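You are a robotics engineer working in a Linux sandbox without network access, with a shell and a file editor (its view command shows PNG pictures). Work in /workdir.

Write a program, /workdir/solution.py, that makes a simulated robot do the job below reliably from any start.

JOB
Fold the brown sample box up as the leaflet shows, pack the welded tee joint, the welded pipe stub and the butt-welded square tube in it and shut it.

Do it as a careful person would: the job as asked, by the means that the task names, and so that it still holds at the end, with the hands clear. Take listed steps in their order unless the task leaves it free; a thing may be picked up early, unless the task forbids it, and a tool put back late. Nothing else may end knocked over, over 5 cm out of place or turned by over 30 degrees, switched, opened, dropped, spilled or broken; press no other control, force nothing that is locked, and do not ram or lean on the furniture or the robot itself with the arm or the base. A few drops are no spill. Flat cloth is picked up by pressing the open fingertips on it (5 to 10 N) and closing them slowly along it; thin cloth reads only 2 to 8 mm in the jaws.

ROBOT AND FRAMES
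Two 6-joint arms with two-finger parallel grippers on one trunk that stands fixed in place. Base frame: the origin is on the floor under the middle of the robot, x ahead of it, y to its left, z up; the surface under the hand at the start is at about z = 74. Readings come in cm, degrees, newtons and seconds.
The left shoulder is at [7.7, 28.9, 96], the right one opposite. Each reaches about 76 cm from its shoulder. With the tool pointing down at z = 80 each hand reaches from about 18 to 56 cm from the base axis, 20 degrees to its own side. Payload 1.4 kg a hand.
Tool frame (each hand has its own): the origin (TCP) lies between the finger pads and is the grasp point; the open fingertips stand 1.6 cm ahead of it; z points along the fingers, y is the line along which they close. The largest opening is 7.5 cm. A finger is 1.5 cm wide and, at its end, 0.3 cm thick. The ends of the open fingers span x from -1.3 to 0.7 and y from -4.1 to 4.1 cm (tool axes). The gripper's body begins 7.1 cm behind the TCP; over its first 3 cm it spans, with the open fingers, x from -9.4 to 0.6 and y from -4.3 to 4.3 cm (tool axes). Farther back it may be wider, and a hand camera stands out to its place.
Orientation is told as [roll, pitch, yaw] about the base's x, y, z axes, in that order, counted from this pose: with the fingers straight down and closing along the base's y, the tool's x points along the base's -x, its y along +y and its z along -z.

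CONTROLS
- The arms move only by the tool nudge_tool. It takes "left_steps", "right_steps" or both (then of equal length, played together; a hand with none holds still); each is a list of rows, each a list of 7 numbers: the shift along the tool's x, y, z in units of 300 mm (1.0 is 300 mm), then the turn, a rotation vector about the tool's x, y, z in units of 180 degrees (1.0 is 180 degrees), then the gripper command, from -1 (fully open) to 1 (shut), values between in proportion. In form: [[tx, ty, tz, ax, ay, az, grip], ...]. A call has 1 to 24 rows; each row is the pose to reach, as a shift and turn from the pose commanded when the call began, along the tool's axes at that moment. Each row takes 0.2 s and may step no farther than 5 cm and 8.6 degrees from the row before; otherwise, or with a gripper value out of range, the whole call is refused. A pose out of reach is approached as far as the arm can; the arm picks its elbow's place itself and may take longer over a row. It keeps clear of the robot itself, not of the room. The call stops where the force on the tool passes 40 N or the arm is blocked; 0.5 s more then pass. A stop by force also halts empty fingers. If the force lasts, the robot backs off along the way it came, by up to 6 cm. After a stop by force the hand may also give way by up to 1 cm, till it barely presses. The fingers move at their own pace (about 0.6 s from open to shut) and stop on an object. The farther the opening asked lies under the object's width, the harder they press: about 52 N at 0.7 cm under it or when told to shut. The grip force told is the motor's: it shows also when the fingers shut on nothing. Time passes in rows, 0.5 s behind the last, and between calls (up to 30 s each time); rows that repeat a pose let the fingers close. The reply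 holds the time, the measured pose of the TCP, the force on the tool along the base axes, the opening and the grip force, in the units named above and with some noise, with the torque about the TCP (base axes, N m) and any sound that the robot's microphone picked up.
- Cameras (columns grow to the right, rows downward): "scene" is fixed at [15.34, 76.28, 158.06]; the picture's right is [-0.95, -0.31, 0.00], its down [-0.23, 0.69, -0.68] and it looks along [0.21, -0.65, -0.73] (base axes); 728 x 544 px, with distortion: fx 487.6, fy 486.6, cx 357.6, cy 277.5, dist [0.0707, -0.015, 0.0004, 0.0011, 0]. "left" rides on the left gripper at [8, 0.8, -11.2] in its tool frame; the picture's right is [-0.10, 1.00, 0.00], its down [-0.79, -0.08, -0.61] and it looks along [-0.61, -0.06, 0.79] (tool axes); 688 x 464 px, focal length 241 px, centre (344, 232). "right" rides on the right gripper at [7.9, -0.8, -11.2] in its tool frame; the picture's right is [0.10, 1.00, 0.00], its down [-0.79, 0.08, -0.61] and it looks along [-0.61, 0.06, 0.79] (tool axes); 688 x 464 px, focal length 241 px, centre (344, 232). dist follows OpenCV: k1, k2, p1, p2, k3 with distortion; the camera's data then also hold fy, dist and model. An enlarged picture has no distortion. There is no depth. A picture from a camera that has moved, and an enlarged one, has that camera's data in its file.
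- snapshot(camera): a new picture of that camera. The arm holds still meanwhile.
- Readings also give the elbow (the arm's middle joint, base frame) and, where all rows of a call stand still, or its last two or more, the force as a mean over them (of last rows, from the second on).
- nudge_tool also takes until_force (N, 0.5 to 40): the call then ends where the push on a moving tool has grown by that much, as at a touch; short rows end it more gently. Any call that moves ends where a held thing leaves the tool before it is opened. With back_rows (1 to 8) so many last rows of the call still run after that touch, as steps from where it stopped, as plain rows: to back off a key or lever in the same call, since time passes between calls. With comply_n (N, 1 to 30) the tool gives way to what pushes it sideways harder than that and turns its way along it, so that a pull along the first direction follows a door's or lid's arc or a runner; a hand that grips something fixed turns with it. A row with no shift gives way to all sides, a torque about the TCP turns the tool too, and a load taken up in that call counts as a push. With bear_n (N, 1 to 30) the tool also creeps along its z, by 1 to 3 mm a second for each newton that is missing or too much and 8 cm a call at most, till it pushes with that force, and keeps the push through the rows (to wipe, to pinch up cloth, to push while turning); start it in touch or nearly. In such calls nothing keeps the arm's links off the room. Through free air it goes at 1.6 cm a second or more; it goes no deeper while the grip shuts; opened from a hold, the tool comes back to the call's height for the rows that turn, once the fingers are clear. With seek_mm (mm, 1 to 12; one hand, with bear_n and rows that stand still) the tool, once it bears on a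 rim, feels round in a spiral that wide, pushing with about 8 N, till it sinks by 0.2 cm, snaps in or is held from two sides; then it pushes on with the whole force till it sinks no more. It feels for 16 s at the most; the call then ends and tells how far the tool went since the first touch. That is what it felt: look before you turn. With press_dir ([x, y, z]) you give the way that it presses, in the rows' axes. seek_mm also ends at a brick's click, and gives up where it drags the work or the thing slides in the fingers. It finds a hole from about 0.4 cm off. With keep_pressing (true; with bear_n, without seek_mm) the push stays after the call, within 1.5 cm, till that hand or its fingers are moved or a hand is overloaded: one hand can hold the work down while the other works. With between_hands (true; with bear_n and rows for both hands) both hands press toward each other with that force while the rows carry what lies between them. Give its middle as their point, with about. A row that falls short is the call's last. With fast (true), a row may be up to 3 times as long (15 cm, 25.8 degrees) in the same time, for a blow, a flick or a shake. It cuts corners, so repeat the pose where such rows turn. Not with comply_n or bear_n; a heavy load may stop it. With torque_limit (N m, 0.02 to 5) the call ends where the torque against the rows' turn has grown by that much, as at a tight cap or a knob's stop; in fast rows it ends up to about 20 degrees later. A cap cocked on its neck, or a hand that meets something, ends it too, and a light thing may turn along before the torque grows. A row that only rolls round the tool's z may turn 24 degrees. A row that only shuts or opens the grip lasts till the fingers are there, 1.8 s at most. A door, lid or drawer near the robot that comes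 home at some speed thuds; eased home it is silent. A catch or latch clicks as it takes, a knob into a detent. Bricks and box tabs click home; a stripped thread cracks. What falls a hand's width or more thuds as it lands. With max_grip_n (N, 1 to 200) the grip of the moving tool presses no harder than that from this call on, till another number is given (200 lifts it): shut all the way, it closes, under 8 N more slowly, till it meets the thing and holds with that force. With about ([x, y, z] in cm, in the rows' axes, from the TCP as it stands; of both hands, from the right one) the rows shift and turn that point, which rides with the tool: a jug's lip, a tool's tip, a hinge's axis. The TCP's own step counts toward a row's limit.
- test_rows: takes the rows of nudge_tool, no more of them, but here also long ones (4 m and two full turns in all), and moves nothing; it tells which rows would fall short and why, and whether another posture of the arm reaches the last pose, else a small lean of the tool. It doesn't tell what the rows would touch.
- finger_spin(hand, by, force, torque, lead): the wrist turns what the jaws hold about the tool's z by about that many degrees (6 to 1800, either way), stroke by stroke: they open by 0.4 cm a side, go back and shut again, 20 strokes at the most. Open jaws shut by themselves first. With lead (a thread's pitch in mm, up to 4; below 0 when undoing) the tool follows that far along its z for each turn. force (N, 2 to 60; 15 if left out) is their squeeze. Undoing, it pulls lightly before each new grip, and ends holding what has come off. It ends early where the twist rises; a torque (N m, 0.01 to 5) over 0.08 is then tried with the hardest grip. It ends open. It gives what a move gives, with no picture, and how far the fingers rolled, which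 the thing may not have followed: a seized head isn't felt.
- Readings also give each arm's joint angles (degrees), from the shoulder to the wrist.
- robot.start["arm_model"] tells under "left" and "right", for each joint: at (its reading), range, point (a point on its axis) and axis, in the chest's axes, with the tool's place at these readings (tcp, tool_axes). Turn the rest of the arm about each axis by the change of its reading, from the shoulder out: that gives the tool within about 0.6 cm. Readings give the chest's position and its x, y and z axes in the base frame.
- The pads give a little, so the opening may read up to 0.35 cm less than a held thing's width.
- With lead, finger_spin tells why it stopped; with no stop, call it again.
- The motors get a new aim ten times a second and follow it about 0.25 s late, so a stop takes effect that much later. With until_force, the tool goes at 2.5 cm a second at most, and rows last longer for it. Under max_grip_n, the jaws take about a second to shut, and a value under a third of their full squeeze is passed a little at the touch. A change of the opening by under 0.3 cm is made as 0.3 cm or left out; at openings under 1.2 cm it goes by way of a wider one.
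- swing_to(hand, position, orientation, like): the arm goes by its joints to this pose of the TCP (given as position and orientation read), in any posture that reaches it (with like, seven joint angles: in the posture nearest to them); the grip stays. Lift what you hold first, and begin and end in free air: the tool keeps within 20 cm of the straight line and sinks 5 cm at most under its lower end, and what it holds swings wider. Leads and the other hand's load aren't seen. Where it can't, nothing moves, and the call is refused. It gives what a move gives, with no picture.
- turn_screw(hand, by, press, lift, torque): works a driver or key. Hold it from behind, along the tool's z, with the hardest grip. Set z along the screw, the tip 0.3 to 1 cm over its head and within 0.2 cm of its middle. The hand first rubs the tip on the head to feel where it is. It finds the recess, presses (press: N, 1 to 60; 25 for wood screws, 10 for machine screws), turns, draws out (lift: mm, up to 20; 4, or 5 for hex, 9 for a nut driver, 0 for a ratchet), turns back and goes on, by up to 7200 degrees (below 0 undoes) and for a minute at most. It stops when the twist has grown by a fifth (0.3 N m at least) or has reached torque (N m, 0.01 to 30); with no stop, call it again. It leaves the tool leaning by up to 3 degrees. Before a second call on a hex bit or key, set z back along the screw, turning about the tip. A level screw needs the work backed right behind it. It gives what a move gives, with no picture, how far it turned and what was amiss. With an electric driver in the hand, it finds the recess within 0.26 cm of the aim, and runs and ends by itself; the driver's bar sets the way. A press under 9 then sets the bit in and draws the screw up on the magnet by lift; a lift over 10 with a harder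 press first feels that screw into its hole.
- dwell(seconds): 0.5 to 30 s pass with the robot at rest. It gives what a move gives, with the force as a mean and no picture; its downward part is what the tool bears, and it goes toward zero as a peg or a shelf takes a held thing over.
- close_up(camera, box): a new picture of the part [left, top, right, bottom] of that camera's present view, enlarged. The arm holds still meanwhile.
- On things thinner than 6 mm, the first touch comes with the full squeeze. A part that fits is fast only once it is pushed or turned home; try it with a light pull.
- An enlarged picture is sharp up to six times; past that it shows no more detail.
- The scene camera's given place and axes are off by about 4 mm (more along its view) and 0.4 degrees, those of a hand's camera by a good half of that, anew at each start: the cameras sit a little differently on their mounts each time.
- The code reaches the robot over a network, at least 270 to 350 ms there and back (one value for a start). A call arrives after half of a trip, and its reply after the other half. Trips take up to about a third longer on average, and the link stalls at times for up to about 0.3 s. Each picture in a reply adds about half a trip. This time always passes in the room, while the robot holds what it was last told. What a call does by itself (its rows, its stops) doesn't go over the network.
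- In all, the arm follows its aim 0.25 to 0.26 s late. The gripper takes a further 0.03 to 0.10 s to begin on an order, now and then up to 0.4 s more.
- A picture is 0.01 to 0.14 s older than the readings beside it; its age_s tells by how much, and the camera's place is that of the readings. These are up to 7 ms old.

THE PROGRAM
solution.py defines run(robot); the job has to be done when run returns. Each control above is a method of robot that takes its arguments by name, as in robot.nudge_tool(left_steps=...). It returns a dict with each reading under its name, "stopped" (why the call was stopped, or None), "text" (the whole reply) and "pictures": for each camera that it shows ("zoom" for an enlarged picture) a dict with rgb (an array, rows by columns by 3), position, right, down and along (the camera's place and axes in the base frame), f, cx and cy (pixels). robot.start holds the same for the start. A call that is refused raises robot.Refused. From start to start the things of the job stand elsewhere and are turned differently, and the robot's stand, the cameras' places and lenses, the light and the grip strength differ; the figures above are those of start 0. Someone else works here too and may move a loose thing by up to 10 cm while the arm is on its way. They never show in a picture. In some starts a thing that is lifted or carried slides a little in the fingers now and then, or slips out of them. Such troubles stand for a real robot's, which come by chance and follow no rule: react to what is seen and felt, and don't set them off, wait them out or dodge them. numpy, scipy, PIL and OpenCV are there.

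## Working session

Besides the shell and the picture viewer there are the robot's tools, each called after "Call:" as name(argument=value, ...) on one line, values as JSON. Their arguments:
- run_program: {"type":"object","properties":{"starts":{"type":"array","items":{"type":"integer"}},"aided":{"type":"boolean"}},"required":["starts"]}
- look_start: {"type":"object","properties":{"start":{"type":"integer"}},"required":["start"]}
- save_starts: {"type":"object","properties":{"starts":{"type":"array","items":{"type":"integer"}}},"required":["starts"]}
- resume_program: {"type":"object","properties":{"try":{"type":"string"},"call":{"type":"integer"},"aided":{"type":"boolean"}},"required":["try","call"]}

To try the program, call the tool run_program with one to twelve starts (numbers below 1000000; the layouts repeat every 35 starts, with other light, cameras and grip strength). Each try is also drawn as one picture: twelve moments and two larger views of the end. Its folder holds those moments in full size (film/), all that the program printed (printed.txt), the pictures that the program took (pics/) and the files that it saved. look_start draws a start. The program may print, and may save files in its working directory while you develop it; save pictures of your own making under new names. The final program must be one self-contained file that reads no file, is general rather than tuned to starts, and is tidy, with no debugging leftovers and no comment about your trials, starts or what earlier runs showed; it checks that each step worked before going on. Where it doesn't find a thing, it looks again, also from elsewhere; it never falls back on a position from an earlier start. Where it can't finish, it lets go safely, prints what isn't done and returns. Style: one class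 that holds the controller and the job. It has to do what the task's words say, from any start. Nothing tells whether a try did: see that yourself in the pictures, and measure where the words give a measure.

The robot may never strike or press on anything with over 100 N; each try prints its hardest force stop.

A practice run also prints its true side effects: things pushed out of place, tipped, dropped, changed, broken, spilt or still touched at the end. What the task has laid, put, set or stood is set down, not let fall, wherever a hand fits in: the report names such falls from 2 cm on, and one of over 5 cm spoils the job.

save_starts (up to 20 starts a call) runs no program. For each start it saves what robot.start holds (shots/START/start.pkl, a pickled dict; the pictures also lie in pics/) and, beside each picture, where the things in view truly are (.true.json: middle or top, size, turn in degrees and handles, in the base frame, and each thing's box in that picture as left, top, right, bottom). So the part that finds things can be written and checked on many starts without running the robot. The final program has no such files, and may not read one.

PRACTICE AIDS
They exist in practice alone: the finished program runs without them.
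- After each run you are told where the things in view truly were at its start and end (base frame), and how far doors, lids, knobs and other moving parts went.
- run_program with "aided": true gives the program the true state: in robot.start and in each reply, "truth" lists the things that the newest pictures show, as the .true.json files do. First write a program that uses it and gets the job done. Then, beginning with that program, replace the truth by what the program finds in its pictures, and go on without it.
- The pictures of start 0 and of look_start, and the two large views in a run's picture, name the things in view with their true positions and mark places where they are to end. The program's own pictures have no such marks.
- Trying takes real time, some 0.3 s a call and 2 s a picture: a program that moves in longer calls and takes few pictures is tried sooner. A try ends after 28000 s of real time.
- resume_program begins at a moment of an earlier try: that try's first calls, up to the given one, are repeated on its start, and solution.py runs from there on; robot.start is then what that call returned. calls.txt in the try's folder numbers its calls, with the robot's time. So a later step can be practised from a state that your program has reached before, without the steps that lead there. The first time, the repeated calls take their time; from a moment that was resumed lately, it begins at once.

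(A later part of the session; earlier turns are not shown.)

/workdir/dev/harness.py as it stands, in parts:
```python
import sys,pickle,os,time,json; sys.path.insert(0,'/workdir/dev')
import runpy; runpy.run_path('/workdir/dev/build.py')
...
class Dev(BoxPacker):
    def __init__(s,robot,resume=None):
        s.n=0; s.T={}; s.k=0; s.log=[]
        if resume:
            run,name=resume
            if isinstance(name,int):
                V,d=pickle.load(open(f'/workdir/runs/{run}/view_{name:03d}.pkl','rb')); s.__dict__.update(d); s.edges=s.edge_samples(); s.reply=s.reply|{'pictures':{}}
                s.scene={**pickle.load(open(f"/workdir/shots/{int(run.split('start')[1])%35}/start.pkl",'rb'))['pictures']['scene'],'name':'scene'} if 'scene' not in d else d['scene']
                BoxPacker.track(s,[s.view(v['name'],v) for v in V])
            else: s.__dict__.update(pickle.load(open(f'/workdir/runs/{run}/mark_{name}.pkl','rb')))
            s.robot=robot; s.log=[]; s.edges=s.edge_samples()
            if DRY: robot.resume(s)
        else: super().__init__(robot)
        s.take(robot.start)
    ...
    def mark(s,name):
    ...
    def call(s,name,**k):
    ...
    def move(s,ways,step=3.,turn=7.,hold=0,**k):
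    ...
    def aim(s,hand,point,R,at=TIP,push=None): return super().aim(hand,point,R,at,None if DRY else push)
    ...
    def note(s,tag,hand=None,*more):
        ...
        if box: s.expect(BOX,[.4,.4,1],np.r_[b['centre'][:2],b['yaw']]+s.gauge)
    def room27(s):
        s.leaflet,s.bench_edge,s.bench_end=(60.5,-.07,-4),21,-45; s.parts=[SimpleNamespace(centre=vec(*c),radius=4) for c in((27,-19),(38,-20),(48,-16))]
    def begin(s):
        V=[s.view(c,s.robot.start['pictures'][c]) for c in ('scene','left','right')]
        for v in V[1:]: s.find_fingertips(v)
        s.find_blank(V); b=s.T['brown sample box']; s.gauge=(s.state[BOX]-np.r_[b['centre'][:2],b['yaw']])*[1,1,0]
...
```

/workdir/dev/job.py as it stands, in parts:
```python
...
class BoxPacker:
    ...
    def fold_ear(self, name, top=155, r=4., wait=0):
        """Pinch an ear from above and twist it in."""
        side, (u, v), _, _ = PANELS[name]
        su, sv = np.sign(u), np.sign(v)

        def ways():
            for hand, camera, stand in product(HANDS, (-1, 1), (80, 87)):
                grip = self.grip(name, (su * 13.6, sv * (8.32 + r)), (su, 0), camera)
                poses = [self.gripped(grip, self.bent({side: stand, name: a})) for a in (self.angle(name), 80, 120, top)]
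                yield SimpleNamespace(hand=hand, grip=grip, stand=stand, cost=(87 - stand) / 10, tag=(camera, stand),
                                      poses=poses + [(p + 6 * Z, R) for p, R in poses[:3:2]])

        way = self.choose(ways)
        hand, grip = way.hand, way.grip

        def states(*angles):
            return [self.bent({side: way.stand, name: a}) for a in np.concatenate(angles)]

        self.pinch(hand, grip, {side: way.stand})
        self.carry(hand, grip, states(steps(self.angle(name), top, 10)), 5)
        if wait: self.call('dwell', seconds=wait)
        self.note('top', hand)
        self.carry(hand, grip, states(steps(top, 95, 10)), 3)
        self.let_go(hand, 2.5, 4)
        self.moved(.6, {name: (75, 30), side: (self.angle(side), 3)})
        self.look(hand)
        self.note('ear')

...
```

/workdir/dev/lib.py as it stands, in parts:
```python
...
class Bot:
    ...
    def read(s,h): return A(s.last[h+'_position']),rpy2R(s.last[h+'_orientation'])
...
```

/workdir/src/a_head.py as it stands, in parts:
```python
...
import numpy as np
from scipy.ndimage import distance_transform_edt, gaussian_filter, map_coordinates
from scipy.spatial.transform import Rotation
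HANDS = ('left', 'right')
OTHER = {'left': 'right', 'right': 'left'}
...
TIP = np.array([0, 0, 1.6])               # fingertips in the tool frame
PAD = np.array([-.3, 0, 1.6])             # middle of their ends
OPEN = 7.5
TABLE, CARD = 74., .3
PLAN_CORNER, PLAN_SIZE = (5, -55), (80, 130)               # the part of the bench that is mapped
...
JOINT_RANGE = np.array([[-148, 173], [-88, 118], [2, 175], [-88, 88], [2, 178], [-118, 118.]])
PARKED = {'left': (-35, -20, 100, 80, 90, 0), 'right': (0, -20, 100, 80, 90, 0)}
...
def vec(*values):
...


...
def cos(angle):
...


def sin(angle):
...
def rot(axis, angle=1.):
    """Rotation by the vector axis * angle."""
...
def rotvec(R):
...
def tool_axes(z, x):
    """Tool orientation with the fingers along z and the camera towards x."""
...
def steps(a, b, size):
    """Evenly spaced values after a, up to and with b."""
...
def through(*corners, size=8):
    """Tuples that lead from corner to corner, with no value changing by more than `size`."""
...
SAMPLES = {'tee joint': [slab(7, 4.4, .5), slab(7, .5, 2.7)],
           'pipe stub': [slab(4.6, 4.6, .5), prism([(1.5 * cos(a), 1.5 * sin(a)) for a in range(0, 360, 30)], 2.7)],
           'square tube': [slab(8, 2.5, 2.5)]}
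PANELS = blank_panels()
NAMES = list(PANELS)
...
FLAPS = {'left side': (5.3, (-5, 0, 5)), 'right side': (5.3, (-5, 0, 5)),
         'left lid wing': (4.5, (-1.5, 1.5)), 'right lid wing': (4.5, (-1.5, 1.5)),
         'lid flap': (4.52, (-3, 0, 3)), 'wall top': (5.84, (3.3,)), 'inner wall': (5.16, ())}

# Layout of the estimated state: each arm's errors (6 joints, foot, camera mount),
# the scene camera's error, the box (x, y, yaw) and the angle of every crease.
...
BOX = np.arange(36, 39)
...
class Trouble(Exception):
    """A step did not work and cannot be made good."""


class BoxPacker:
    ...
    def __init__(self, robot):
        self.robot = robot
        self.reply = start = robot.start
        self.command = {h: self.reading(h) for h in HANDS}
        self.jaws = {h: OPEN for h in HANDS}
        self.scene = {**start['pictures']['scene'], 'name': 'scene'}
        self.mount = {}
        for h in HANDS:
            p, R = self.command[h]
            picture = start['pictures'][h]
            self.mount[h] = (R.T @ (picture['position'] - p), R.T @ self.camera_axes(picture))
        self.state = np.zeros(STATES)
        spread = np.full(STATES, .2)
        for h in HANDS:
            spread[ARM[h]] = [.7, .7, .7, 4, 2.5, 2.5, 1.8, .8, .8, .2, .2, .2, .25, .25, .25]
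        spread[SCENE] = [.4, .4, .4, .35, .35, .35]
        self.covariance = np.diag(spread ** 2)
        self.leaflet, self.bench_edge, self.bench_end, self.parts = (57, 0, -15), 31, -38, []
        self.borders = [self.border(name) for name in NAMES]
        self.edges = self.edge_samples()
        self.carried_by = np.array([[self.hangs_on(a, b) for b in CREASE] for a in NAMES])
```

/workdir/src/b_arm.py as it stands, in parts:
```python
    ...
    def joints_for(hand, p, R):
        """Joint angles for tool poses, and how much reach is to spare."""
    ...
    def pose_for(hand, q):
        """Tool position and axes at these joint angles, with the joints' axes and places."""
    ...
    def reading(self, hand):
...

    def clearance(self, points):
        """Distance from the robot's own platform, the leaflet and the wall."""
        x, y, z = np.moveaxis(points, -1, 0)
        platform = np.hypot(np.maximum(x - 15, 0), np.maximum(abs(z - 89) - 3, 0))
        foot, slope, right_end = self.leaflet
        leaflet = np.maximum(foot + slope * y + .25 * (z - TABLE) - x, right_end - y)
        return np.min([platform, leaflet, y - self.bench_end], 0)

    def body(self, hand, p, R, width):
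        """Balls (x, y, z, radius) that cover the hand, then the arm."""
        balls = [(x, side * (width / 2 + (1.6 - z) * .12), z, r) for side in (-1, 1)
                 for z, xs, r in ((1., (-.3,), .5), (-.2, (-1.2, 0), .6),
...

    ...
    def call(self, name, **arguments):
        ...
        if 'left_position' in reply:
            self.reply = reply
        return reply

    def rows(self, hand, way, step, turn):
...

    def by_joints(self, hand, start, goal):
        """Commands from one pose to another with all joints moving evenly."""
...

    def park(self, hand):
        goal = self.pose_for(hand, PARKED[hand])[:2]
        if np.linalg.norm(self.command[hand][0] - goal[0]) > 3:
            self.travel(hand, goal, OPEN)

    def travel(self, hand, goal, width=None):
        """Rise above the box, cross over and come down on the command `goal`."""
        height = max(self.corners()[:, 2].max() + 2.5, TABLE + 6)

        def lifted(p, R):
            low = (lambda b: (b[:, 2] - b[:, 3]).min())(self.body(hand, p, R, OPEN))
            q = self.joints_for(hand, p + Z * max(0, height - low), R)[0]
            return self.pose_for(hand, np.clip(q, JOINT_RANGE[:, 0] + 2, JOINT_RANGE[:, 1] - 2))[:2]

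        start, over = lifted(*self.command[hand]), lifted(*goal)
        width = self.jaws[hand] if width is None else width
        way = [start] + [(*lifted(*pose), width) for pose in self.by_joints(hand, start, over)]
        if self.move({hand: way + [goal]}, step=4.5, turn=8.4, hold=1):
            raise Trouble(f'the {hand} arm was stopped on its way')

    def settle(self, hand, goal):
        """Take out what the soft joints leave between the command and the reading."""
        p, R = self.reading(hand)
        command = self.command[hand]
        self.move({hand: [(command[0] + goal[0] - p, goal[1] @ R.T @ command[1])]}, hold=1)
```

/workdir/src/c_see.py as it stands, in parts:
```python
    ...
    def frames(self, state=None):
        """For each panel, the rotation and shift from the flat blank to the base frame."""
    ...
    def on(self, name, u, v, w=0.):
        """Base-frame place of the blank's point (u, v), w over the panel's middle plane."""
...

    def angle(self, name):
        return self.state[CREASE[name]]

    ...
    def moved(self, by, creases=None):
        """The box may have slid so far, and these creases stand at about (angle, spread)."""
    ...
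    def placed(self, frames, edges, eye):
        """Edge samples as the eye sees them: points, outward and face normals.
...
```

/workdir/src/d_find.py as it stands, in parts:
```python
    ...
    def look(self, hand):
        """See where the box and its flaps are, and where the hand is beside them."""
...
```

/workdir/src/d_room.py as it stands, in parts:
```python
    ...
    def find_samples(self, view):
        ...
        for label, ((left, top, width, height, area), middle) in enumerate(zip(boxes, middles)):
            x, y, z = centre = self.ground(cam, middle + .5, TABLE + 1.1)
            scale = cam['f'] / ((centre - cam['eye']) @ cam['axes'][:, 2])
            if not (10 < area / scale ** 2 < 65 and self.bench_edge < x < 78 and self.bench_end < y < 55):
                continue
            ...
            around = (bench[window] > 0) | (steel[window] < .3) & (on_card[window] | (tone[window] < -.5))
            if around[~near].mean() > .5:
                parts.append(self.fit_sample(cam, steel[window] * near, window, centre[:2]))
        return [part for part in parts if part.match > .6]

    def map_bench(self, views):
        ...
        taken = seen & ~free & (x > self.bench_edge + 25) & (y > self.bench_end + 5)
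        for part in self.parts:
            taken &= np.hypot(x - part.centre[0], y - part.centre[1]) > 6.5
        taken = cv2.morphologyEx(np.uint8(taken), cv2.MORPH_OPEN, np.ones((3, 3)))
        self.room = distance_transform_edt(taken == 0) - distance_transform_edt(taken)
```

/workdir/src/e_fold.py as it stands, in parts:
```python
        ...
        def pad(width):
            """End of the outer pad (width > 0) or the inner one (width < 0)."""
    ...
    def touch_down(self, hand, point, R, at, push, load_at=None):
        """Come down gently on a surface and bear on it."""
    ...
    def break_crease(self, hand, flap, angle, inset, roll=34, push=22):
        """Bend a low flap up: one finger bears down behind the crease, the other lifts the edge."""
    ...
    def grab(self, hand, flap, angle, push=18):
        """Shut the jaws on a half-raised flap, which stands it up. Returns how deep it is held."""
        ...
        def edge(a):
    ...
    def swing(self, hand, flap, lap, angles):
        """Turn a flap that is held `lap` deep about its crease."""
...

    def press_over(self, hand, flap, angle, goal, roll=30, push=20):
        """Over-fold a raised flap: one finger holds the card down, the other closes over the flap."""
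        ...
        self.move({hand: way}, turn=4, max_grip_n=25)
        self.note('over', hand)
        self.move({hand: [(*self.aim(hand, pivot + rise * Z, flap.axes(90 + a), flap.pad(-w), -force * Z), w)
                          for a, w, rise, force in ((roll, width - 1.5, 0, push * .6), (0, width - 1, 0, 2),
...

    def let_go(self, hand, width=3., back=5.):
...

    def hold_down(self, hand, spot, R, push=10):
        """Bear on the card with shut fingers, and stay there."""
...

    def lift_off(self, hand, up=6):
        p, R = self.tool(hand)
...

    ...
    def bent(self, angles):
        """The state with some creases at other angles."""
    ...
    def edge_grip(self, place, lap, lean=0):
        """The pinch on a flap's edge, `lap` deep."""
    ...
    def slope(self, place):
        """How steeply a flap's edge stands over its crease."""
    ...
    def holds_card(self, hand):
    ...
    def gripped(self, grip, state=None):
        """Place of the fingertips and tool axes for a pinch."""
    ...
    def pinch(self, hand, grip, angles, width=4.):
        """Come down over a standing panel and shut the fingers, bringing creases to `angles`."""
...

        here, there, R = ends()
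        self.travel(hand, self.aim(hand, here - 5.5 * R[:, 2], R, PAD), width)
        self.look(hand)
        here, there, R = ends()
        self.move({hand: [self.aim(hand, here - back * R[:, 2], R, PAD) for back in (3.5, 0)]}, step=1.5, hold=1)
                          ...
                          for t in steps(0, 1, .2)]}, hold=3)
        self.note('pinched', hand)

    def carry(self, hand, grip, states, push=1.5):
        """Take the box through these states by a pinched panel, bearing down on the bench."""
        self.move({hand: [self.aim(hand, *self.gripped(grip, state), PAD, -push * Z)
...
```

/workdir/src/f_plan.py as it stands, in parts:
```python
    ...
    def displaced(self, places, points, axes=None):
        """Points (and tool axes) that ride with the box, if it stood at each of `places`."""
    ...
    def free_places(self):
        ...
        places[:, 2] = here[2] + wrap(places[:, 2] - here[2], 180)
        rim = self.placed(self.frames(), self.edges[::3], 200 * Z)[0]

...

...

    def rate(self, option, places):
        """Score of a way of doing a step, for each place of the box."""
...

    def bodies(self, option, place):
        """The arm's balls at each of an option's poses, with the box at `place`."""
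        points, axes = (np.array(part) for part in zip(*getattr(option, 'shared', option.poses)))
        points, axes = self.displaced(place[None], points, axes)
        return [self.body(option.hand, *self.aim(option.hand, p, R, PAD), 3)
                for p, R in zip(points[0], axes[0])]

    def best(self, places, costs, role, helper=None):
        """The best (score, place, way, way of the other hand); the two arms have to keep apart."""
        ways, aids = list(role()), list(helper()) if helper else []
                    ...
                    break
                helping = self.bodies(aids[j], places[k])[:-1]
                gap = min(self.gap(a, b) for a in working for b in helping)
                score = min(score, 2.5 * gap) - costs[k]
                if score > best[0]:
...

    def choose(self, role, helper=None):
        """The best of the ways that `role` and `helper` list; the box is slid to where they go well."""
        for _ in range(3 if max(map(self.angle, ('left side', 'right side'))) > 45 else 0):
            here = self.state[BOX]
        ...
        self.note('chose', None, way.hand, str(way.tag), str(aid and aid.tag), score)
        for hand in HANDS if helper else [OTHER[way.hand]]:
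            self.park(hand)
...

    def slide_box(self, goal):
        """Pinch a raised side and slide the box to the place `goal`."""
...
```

View /tmp/a.png

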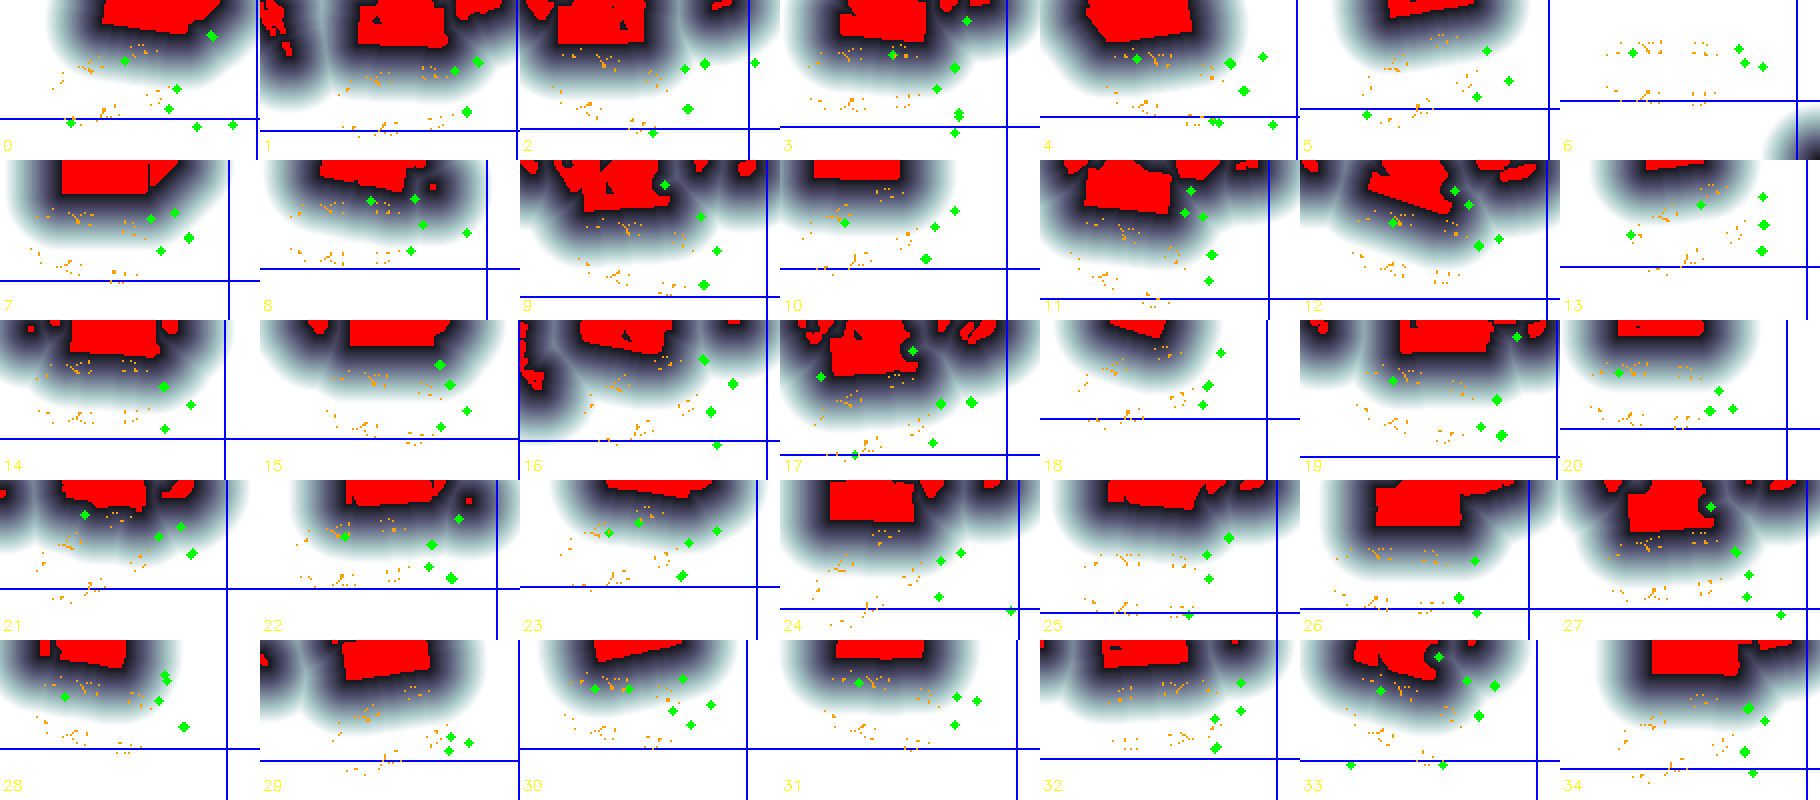

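```bash
cd /workdir && cp -r src src_old9 && python3 - <<'E'
import re
def sub(f,a,b,cnt=1):
    s=open(f).read(); assert a in s,(f,a); open(f,'w').write(s.replace(a,b) if cnt==0 else s.replace(a,b,cnt))
def between(f,a,b,new):
    s=open(f).read(); i=s.index(a); j=s.index(b,i) if b else len(s); open(f,'w').write(s[:i]+new+s[j:])
H,A,D,R,E,P='src/a_head.py','src/b_arm.py','src/d_find.py','src/d_room.py','src/e_fold.py','src/f_plan.py'
sub(H,"        self.leaflet, self.bench_edge, self.bench_end, self.parts = (57, 0, -15), 31, -38, []\n",
"""        self.bench_edge, self.bench_end, self.room = 15, -55, np.full(PLAN_SIZE, 50.)
        self.parts, self.packed = [], []
        self.latched = False
""")
sub(H,'"""A step did not work and cannot be made good."""','"""An attempt at a step has to be given up."""')
between(A,"    def clearance","    def body",'''    def clearance(self, points):
        """Distance from the robot's own platform, the wall, and what stands or lies on the bench."""
        x, y, z = np.moveaxis(points, -1, 0)
        platform = np.hypot(np.maximum(x - 15, 0), np.maximum(abs(z - 89) - 3, 0))
        standing = map_coordinates(self.room, [x - PLAN_CORNER[0], y - PLAN_CORNER[1]], order=1, mode='nearest')
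        lying = [np.maximum(np.hypot(x - part.centre[0], y - part.centre[1]) - 3.5, z - TABLE - 2)
                 for part in self.parts]
        return np.min([platform, y - self.bench_end, standing + .2 * (z - TABLE), *lying], 0)

''')
between(A,"    def by_joints","    def settle",'''    def park(self, hand):
        goal = self.pose_for(hand, PARKED[hand])[:2]
        if np.linalg.norm(self.command[hand][0] - goal[0]) > 3:
            self.travel(hand, goal, OPEN)

    def route(self, hand, goal, detour, floor):
        """Commands that rise, pass over the box and the samples with even joint moves, and come down."""
        tops = [self.rim()] + [SAMPLES['square tube'][0] @ rot(Z, part.yaw).T + vec(*part.centre, TABLE)
                               for part in self.parts]
        tops = np.vstack(tops)

        def rise(pose):
            balls = self.body(hand, *pose, OPEN)[:-6]
            near = np.linalg.norm(balls[:, None, :2] - tops[:, :2], axis=2) < balls[:, 3:] + 5
            below = np.maximum(np.where(near, tops[:, 2], 0).max(1) + 2.8, TABLE + floor)
            return max(0, (below + balls[:, 3] - balls[:, 2]).max())

        def joints(pose, lift):
            q = self.joints_for(hand, pose[0] + lift * Z, pose[1])[0]
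            return np.clip(q, JOINT_RANGE[:, 0] + 2, JOINT_RANGE[:, 1] - 2)

        a, b = (joints(pose, rise(pose)) for pose in (self.command[hand], goal))
        span = (abs(b - a) + 3 * np.abs(detour)) * [1.4, 1, 1, 1, 1, 1]
        poses = [self.pose_for(hand, a + (b - a) * t + np.multiply(detour, sin(180 * t)))[:2]
                 for t in np.linspace(0, 1, 2 + int(span.max() / 7))]
        lifts = maximum_filter([rise(pose) for pose in poses], 3)
        return [self.pose_for(hand, joints(pose, lift))[:2] for pose, lift in zip(poses, lifts)] + [goal]

    def travel(self, hand, goal, width=None, floor=6):
        """Go to the command `goal` by the route that keeps clearest of the other arm and the room."""
        other = self.body(OTHER[hand], *self.reading(OTHER[hand]), self.width(OTHER[hand]))
        routes = []
        for out, back in ((0, 0), (0, 15), (20, 0), (20, 15), (-15, 15), (35, 25)):
            route = self.route(hand, goal, (-out, -back, back, 0, 0, 0), floor)
            bodies = [self.body(hand, *pose, OPEN) for pose in route[1:-2]]
            gaps = [min(self.gap(b, other) - 1, (self.clearance(b[:-4, :3]) - b[:-4, 3]).min()) for b in bodies]
            routes.append((np.square(np.minimum(np.array(gaps) - 1, 0)).sum() + len(routes), route))
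            if routes[-1][0] < len(routes) + 1:
                break
        first, *rest = min(routes, key=lambda route: route[0])[1]
        width = self.jaws[hand] if width is None else width
        if self.move({hand: [first] + [(*pose, width) for pose in rest]}, step=4.5, turn=8.4, hold=1):
            raise Trouble(f'the {hand} arm was stopped on its way')
        p, R = self.reading(hand)
        if np.linalg.norm(p - goal[0]) > 2 or np.linalg.norm(rotvec(R.T @ goal[1])) > 5:
            self.command[hand] = p, R
            self.move({hand: [goal]}, hold=1)

''')
sub(H,"gaussian_filter, map_coordinates","gaussian_filter, map_coordinates, maximum_filter")
sub('src/c_see.py',"    def angle(self, name):",'''    def rim(self):
        """Points along all edges of the box."""
        return self.placed(self.frames(), self.edges[::3], 200 * Z)[0]

    def angle(self, name):''')
open(D,'a').write('''
    def approach(self, hand, goal, width):
        """Travel to a command near the box and look again before touching it."""
        self.travel(hand, goal, width)
        before = self.state[BOX]
        self.look(hand)
        if np.linalg.norm((self.state[BOX] - before) * [1, 1, .3]) > 3:
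            raise Trouble('the box is not where it was')

''')
# samples: stricter
sub(R,"if not (10 < area / scale ** 2 < 65 and self.bench_edge < x < 78 and self.bench_end < y < 55):",
      "if not (10 < area / scale ** 2 < 65 and scale > 5 and self.bench_edge < x < 78 and self.bench_end < y < 55):")
sub(R,"x, y, z = centre = self.ground","x, y, _ = centre = self.ground")
sub(R,"if around[~near].mean() > .5:","if around[~near].mean() > .5 and cam['clear'][window][near].mean() > .92:")
sub(R,"part.match > .6]","part.match > .7]")
sub(R,"""        for part in self.parts:
            taken &= np.hypot(x - part.centre[0], y - part.centre[1]) > 6.5
        taken = cv2.morphologyEx(np.uint8(taken), cv2.MORPH_OPEN, np.ones((3, 3)))
        self.room = distance_transform_edt(taken == 0) - distance_transform_edt(taken)
""","""        taken = cv2.morphologyEx(np.uint8(taken), cv2.MORPH_OPEN, np.ones((3, 3)))
        _, labels, boxes, _ = cv2.connectedComponentsWithStats(taken)
        taken = (taken > 0) & (boxes[labels, 4] > 60) | (x == x.max())
        self.room = distance_transform_edt(~taken) - distance_transform_edt(taken)
""")
# folding
sub(E,"def press_over(self, hand, flap, angle, goal, roll=30, push=20):","def press_over(self, hand, flap, angle, wait, goal=170, roll=30, push=20):")
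sub(E,"        self.note('over', hand)\n","        self.call('dwell', seconds=wait)\n        self.note('over', hand)\n")
sub(E,"""        self.travel(hand, self.aim(hand, here - 5.5 * R[:, 2], R, PAD), width)
        self.look(hand)
""","""        self.approach(hand, self.aim(hand, here - 5.5 * R[:, 2], R, PAD), width)
""")
sub(E,"        self.note('pinched', hand)\n","""        self.note('pinched', hand)
        if not self.holds_card(hand):
            raise Trouble(f'the {NAMES[grip[0]]} was missed')
""")
between(E,"    def hold_down","    def lift_off",'''    def hold_down(self, hand, spot, R, push, width=0):
        """Bear down with the fingertips at `spot` (u, v, height over the base), and stay there."""
        at = TIP + X * (.3 if R[2, 0] < 0 else -.9)
        self.approach(hand, self.aim(hand, self.on('base', *spot[:2], 7), R, at), width)
        point = self.on('base', *spot)
        self.move({hand: [self.aim(hand, point + 1.5 * Z, R, at)]}, step=1.5, hold=1)
        self.touch_down(hand, point, R, at, push)

''')
# planner
between(P,"        rim = self.placed","        needed",'''        rim = self.rim()
        rim[:, 2] = np.where(rim[:, 0] > 0, np.minimum(rim[:, 2], TABLE + 12), 0)

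        def room(places):
            points = self.displaced(places, rim)
            return np.array([self.clearance(points).min(1), points[..., 0].mean(1) - self.bench_edge - 4])

''')
sub(P,"        rim = self.rim()\n        rim[:, 2] = np.where(rim[:, 0] > 0, np.minimum(rim[:, 2], TABLE + 12), 0)\n","        rim = self.rim()\n")
sub(P,"for _ in range(3 if max(map(self.angle, ('left side', 'right side'))) > 45 else 0):","for _ in range(3):")
sub(P,"        for hand in HANDS if helper else [OTHER[way.hand]]:","        if score + way.cost < -1:\n            raise Trouble('the box cannot be brought within reach')\n        for hand in HANDS if helper else [OTHER[way.hand]]:")
between(P,"    def slide_box",None,'''    def ways_to_slide(self):
        """Pinches on a raised side; as long as both lie flat, fingertips pressed on the base."""
        sides = [(name, su) for name, su in (('left side', -1), ('right side', 1)) if self.angle(name) > 45]
        grips = [(self.grip(name, (su * 13.3, v), (su, 0), camera, lean), {name: 88}, abs(lean) / 20 + abs(v) / 10)
                 for (name, su), v, camera, lean in product(sides, (-3, 0, 3), (-1, 1), (-20, 0, 20))]
        grips = grips or [((0, vec(u, v, CARD / 2), tool_axes(-Z, rot(Z, spin) @ X)), {}, abs(u) / 10)
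                          for u, v, spin in product((-5, 0, 5), (0, 5), range(0, 360, 45))]
        for hand, (grip, angles, cost) in product(HANDS, grips):
            point, R = self.gripped(grip, self.bent(angles))
            yield SimpleNamespace(hand=hand, grip=grip, angles=angles, cost=cost, poses=[(point, R), (point + 6 * Z, R)])

    def slide_box(self, goal):
        """Slide the box to the place `goal`, or as far towards it as one grip goes."""
        here, ways = self.state[BOX], list(self.ways_to_slide())
        for share in (1, .6, .3):
            places = here + np.linspace(0, share, 12)[:, None] * (goal - here)
            way = max(ways, key=lambda way: self.rate(way, places).min())
            if self.rate(way, places).min() > 1:
                break
        hand = way.hand
        self.park(OTHER[hand])
        if way.angles:
            self.pinch(hand, way.grip, way.angles)
        else:
            self.hold_down(hand, way.grip[1], way.poses[0][1], 9, OPEN)
        states = np.tile(self.bent(way.angles), (len(places), 1))
        states[:, BOX] = np.linspace(self.state[BOX], places[-1], len(places))
        self.carry(hand, way.grip, states, push=0 if way.angles else 9)
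        self.let_go(hand, 4.5 if way.angles else OPEN, 6)
        self.state[BOX] = places[-1]
        self.moved(1.2)
        self.look(hand)
        self.note('slid')

''')
E
cat > src/g_steps.py <<'E'
    # ------------------------------------------------------------------ sides, ears, wings and flap

    def ways_to_lift(self, name, tops):
        """Hands and places for lifting a flap by its edge and turning it to one of `tops`."""
        for hand, offset, camera, top in product(HANDS, FLAPS[name][1], (-1, 1), tops):
            flap = self.flap(name, offset, camera)
            poses = [(flap.hinge + out * flap.out + up * Z, flap.axes(angle)) for out, up, angle in
                     ((2.5, 0, 86), (2.5, 8, 90), (2, 2, 124), (-2, 0, 86), (-2, 8, 90))]
            poses.append((flap.hinge + (flap.length - 1.5) * flap.way(top), flap.axes(top)))
            yield SimpleNamespace(hand=hand, name=name, place=(name, offset, camera), top=top, poses=poses,
                                  cost=abs(offset) / 10 + (max(tops) - top) / 15, tag=(name, offset, camera, top))

    def loosen(self, hand, place, slope, inset, roll):
        """Work at a crease until its flap's edge stands at `slope`."""
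        name, flap = place[0], self.flap(*place)
        self.approach(hand, self.aim(hand, flap.hinge + 2 * flap.out + 7 * Z, flap.axes(90)), OPEN)
        for _ in range(4):
            if self.slope(place) >= slope:
                return
            self.break_crease(hand, self.flap(*place), self.slope(place), inset, roll)
            self.moved(.6, {name: (self.angle(name) + slope, 2 + slope / 2)})
            self.look(hand)
            self.note('broken')
        if self.slope(place) < .7 * slope:
            raise Trouble(f'the {name} does not lift')

    def fold_flap(self, names, upright, tops, wait):
        """Fold the handiest of these flaps so far over, and for so long, that it springs back to upright."""
        way = self.choose(lambda: (way for name in names if self.angle(name) < upright - 4
                                   for way in self.ways_to_lift(name, tops)))
        hand, name, place, lap = way.hand, way.name, way.place, 1.7
        if self.angle(name) > 48:
            self.pinch(hand, self.edge_grip(place, lap), {name: 87})
        else:
            self.loosen(hand, place, 11.5, 1.2, 34)
            lap = self.grab(hand, self.flap(*place), self.slope(place))
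            if not self.holds_card(hand):
                raise Trouble(f'the {name} was missed')
        top = way.top if lap < 3 else min(way.top, 125)
        self.swing(hand, self.flap(*place), lap, steps(87, top, 8))
        self.call('dwell', seconds=wait if way.top == max(tops) else 1); self.note('top', hand)
        self.swing(hand, self.flap(*place), lap, steps(top, 85, 8))
        self.let_go(hand, 6, 5)
        self.moved(1, {name: (.6 * top - 5, 25)})
        self.look(hand); self.note('swung')
        for _ in range(2 if way.top < max(tops) else 0):
            if 48 < self.angle(name) < upright:
                self.press_over(hand, self.flap(*place), self.angle(name), wait)
                self.moved(.7, {name: (upright, 15)})
                self.look(hand); self.note('pressed')

    def fold_ear(self, names, top, wait):
        """Pinch the handiest of these ears from above, and twist it in."""
        def ways():
            for name, hand, camera, stand in product(names, HANDS, (-1, 1), (80, 87)):
                side, crease, _, _ = PANELS[name]
                su, sv = np.sign(crease)
                grip = self.grip(name, (su * 13.6, sv * 12.3), (su, 0), camera)
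                poses = [self.gripped(grip, self.bent({side: stand, name: a})) for a in (self.angle(name), 80, 120, top)]
                yield SimpleNamespace(hand=hand, name=name, grip=grip, angles={side: stand}, cost=(87 - stand) / 10,
                                      poses=poses + [(p + 6 * Z, R) for p, R in poses[:3:2]], tag=(name, camera, stand))

        def twist(start, end, push):
            self.carry(hand, way.grip, [self.bent({**way.angles, name: a}) for a in steps(start, end, 10)], push)

        way = self.choose(ways)
        hand, name = way.hand, way.name
        self.pinch(hand, way.grip, way.angles)
        twist(self.angle(name), top, 5)
        self.call('dwell', seconds=wait); self.note('top', hand)
        twist(top, 95, 3)
        self.let_go(hand, 2.5, 4)
        self.moved(.6, {name: (85, 25), PANELS[name][0]: (self.angle(PANELS[name][0]), 3)})
        self.look(hand); self.note('ear')

    # ------------------------------------------------------------------ the rolled front

    def front_hand(self):
        return 'right' if cos(self.state[BOX[2]]) > 0 else 'left'

    def curl(self):
        return self.angle('wall top') + self.angle('inner wall')

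    def front_edge(self, flap, wall, curl):
        """The outer corner of the front's edge, at these angles of the wall and of what is above it."""
        return flap.hinge + 5.31 * flap.way(wall) + 5.8 * flap.way(wall + curl) + CARD / 2 * flap.way(wall + curl - 90)

    def lift_path(self, place, wall0, curl0):
        """Rows (place, tool axes, point of the tool, opening, push) that lift the front by its edge."""
        flap, path = self.flap('front wall', *place), []
        for wall, curl, lap, tool, width, inward, up in through(
                (wall0, curl0, 1.2, 86, 6, 6, -1), (wall0 + 10, curl0 + 12, 1.2, 68, 6, 6, 1),
                (45, curl0 + 12, 1.5, 68, 5, 4, 0), (88, curl0 + 12, 1.8, 87, 4, 4, 0), size=5):
            tip = self.front_edge(flap, wall, curl) - lap * flap.way(tool)
            tip[2] = max(tip[2], TABLE)
            path.append((tip, flap.axes(tool), flap.pad(width), width, up * Z - inward * flap.out))
        return path

    def roll_path(self, place, rows):
        """Rows (place, tool axes, point of the tool, opening, push) for the finger that rolls the front in."""
        flap = self.flap('front wall', *place)
        return [(flap.hinge - inside * flap.out + height * Z, flap.axes(tool), flap.pad(-width), width,
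                 -inward * flap.out - down * Z) for inside, height, tool, width, inward, down in rows]

    def commands(self, hand, path):
        return [(*self.aim(hand, p, R, at, push), width) for p, R, at, width, push in path]

    @staticmethod
    def poses(path):
        return [(p + R @ (PAD - at), R) for p, R, at, _, _ in path]

    def choose_for_front(self):
        """One hand lifts and rolls the front; the other holds the base, and later presses the wall top."""
        def ways():
            for place in product((-4, -2, 0, 2, 4, 6), (-1, 1)):
                lift = self.poses(self.lift_path(place, 0, 4)[::4]) * (self.angle('front wall') < 30)
                roll = self.poses(self.roll_path(place, [(-7, 7, 70, 3, 0, 0), *ROLL[::3]]))
                yield SimpleNamespace(hand=self.front_hand(), place=place, cost=abs(place[0]) / 10, tag=place,
                                      poses=lift + roll + [(p + 6 * Z, R) for p, R in (lift[:1] + roll[::4])],
                                      stages=[lift[-1:] + roll[1:], roll[-1:]])

        def aids():
            base = self.frames()[0][0]
            for u, spin, aside, lean in product((-8.5, 8.5), (0, 180, 270), (-15, 0, 15), (20, 30)):
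                R = tool_axes(base @ vec(sin(aside) / cos(aside), -sin(lean) / cos(lean), -1), base @ rot(Z, spin) @ X)
                hold, top = (np.sign(u) * 3, 2.5, CARD / 2), (u, -8.25, 5.7)
                poses = [(self.on('base', *spot), R) for spot in (hold, top, (*hold[:2], 8), (*top[:2], 8))]
                yield SimpleNamespace(hand=OTHER[self.front_hand()], hold=hold, top=top, R=R, poses=poses,
                                      stages=[poses[:1], poses[1::2]], cost=abs(aside) / 15, tag=(u, spin, aside, lean))

        return self.choose(ways, aids)

    def fold_front(self):
        """Raise the front wall, roll its top and the inner wall over, and click the tabs home."""
        if self.angle('front wall') < 30 and self.slope(('wall top', 0, 1)) < 2.5:
            way = self.choose(lambda: self.ways_to_lift('wall top', (90,)))
            self.loosen(way.hand, way.place, 2.5, 1.1, 28)
        way, aid = self.choose_for_front()
        self.hold_down(aid.hand, aid.hold, aid.R, 20); self.note('held', aid.hand); self.mark('held')
        if self.angle('front wall') < 30:
            self.raise_front(way.hand, way.place)
        self.mark('raised')
        self.roll_front(way.hand, way.place)
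        self.mark('rolled')
        self.latch_front(way.hand, way.place, aid)

    def raise_front(self, hand, place):
        p, R, at, width, _ = self.lift_path(place, self.angle('front wall'), self.curl())[0]
        self.approach(hand, self.aim(hand, p + 6 * Z, R, at), width)
        path = self.lift_path(place, self.angle('front wall'), self.curl())
        p, R, at, width, _ = path[0]
        start = p + .8 * self.flap('front wall', *place).out
        near = self.aim(hand, start + 1.3 * Z, R, at)
        self.move({hand: [near]}, step=1.5, hold=1)
        self.settle(hand, near)
        self.touch_down(hand, start, R, at, 2)
        commands = self.commands(hand, path)
        self.move({hand: commands[:1]}, step=.7, hold=2)
        for part in np.array_split(np.arange(1, len(path)), 4):
            self.move({hand: [commands[i] for i in part]}); self.note('lift', hand)
        self.move({hand: [self.aim(hand, p, R, at) for p, R, at, _, _ in path[:-12:-2]]})
        self.lift_off(hand, 5)
        self.moved(.7, {'front wall': (40, 20), 'wall top': (self.angle('wall top') + 5, 5)})
        self.look(hand); self.note('raised')
        if self.angle('front wall') < 30:
            raise Trouble('the front wall did not come up')

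    def creep(self, hand, path, limit=(2.5, 2.5, 3.5)):
        """Follow a path row by row, making up for what the soft joints give."""
        lead = np.zeros(3)
        for p, R, at, width, push in path:
            for _ in range(3):
                self.move({hand: [(*self.aim(hand, p + lead, R, at, push), width)]}, step=1, turn=4, hold=1)
                miss = self.point(hand, at) - p
                lead = np.clip(lead - .7 * miss, np.negative(limit), limit)
                self.note('r', hand, lead)
                if np.linalg.norm(miss) < .7:
                    break

    def roll_front(self, hand, place):
        flap, wall, curl = self.flap('front wall', *place), self.angle('front wall'), self.curl()
        lap = np.interp(wall + curl, [80, 110], [1.7, 2.2])
        tip = self.front_edge(flap, wall, curl) - lap * flap.way(max(wall + curl, 86)) - flap.hinge
        inside, height = -tip @ flap.out, tip[2]
        rows = [(inside - 2.2, height, 72, 3, 0, 0), (inside - .4, height, 72, 3, 0, 0)]
        rows += [(-2.5, 8.9, 72, 4, 1, 0)] * bool(curl < 30) + [row for row in ROLL if row[1] < 5.6 + 4.3 * cos(curl + 5)]
        path = self.roll_path(place, rows)
        self.travel(hand, self.commands(hand, path)[0][:2], 3)
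        self.tips = True
        self.creep(hand, path[1:])

    def latch_front(self, hand, place, aid):
        """Squeeze the rolled wall again and again until its tabs click, with a finger on top if need be."""
        flap = self.flap('front wall', *place)

        def squeeze(*widths):
            for w in widths:
                foot = flap.hinge + (.15 + (w - 1) * .3) * flap.out + 1.5 * Z
                self.move({hand: [(*self.aim(hand, foot, flap.axes(93), flap.pad(w), -2 * Z), w)]}, hold=3, max_grip_n=200)
                self.note(f'w {w}', hand, str(self.clicks))
                if self.clicks >= 2:
                    break

        squeeze(1, 2.4, .6, 2.8, .6)

E
python3 - <<'E'
def sub(f,a,b,cnt=1):
    s=open(f).read(); assert a in s,(f,a); open(f,'w').write(s.replace(a,b,cnt))
import os; os.chdir('/workdir')
sub('src/a_head.py',"# Layout of the estimated","""# The way of the finger that rolls the front in: its tip's distance inside the front crease and
# height over it, the tool's angle, the opening, and the push inward and down.
ROLL = [(0, 9.3, 72, 4.5, 2.5, 0), (1.3, 9.2, 72, 5, 4, 1), (2.5, 8.6, 72, 5, 4, 3), (3.2, 7.8, 72, 5.2, 3, 4),
        (3.4, 6.8, 72, 5.2, 1, 6), (3.4, 5.8, 74, 5, 0, 8), (3.3, 4.9, 76, 4.6, 0, 12), (3, 4, 80, 3.8, 0, 10),
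        (2.4, 3.2, 86, 2.8, 0, 6), (1.6, 2.4, 90, 1.9, 0, 4), (1, 1.7, 91, 1.2, 0, 3)]

# Layout of the estimated""")
sub('src/a_head.py',"        self.latched = False\n","        self.clicks = 0\n")
sub('src/a_head.py',"'wall top': (5.84, (3.3,)), 'inner wall': (5.16, ())}","'wall top': (5.84, (3.3,))}")
sub('src/b_arm.py',"            self.reply = reply\n","            self.reply = reply\n            self.clicks += str(reply.get('heard')).count('click')\n")
s=open('src/f_plan.py').read()
i=s.index("    def bodies"); j=s.index("    def best")
s=s[:i]+'''    def bodies(self, option, place):
        """The arm's balls at the poses of each stage in which the two hands work side by side."""
        def body(point, axes):
            point, axes = self.displaced(place[None], point[None], axes[None])
            return self.body(option.hand, *self.aim(option.hand, point[0, 0], axes[0, 0], PAD), 3)

        return [np.vstack([body(*pose) for pose in stage]) for stage in option.stages]

'''+s[j:]
s=s.replace("""                helping = self.bodies(aids[j], places[k])[:-1]
                gap = min(self.gap(a, b) for a in working for b in helping)
""","""                gap = min(map(self.gap, working, self.bodies(aids[j], places[k])))
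""")
open('src/f_plan.py','w').write(s)
s=open('dev/harness.py').read()
s=s.replace("            s.robot=robot; s.log=[];","            s.robot=robot; s.log=[]; s.clicks=getattr(s,'clicks',0);")
i=s.index("    def room27"); j=s.index("    def begin")
s=s[:i]+s[j:]
open('dev/harness.py','w').write(s)
E
grep -n "slope\|FLAPS" src/e_fold.py | head
```

```text
22:                               length=FLAPS.get(name, [0])[0], back=back, way=way, axes=axes, pad=pad)
142:        spot = vec(*crease) + (FLAPS[name][0] - lap) * vec(*out) + offset * camera * vec(out[1], -out[0])
145:    def slope(self, place):
```

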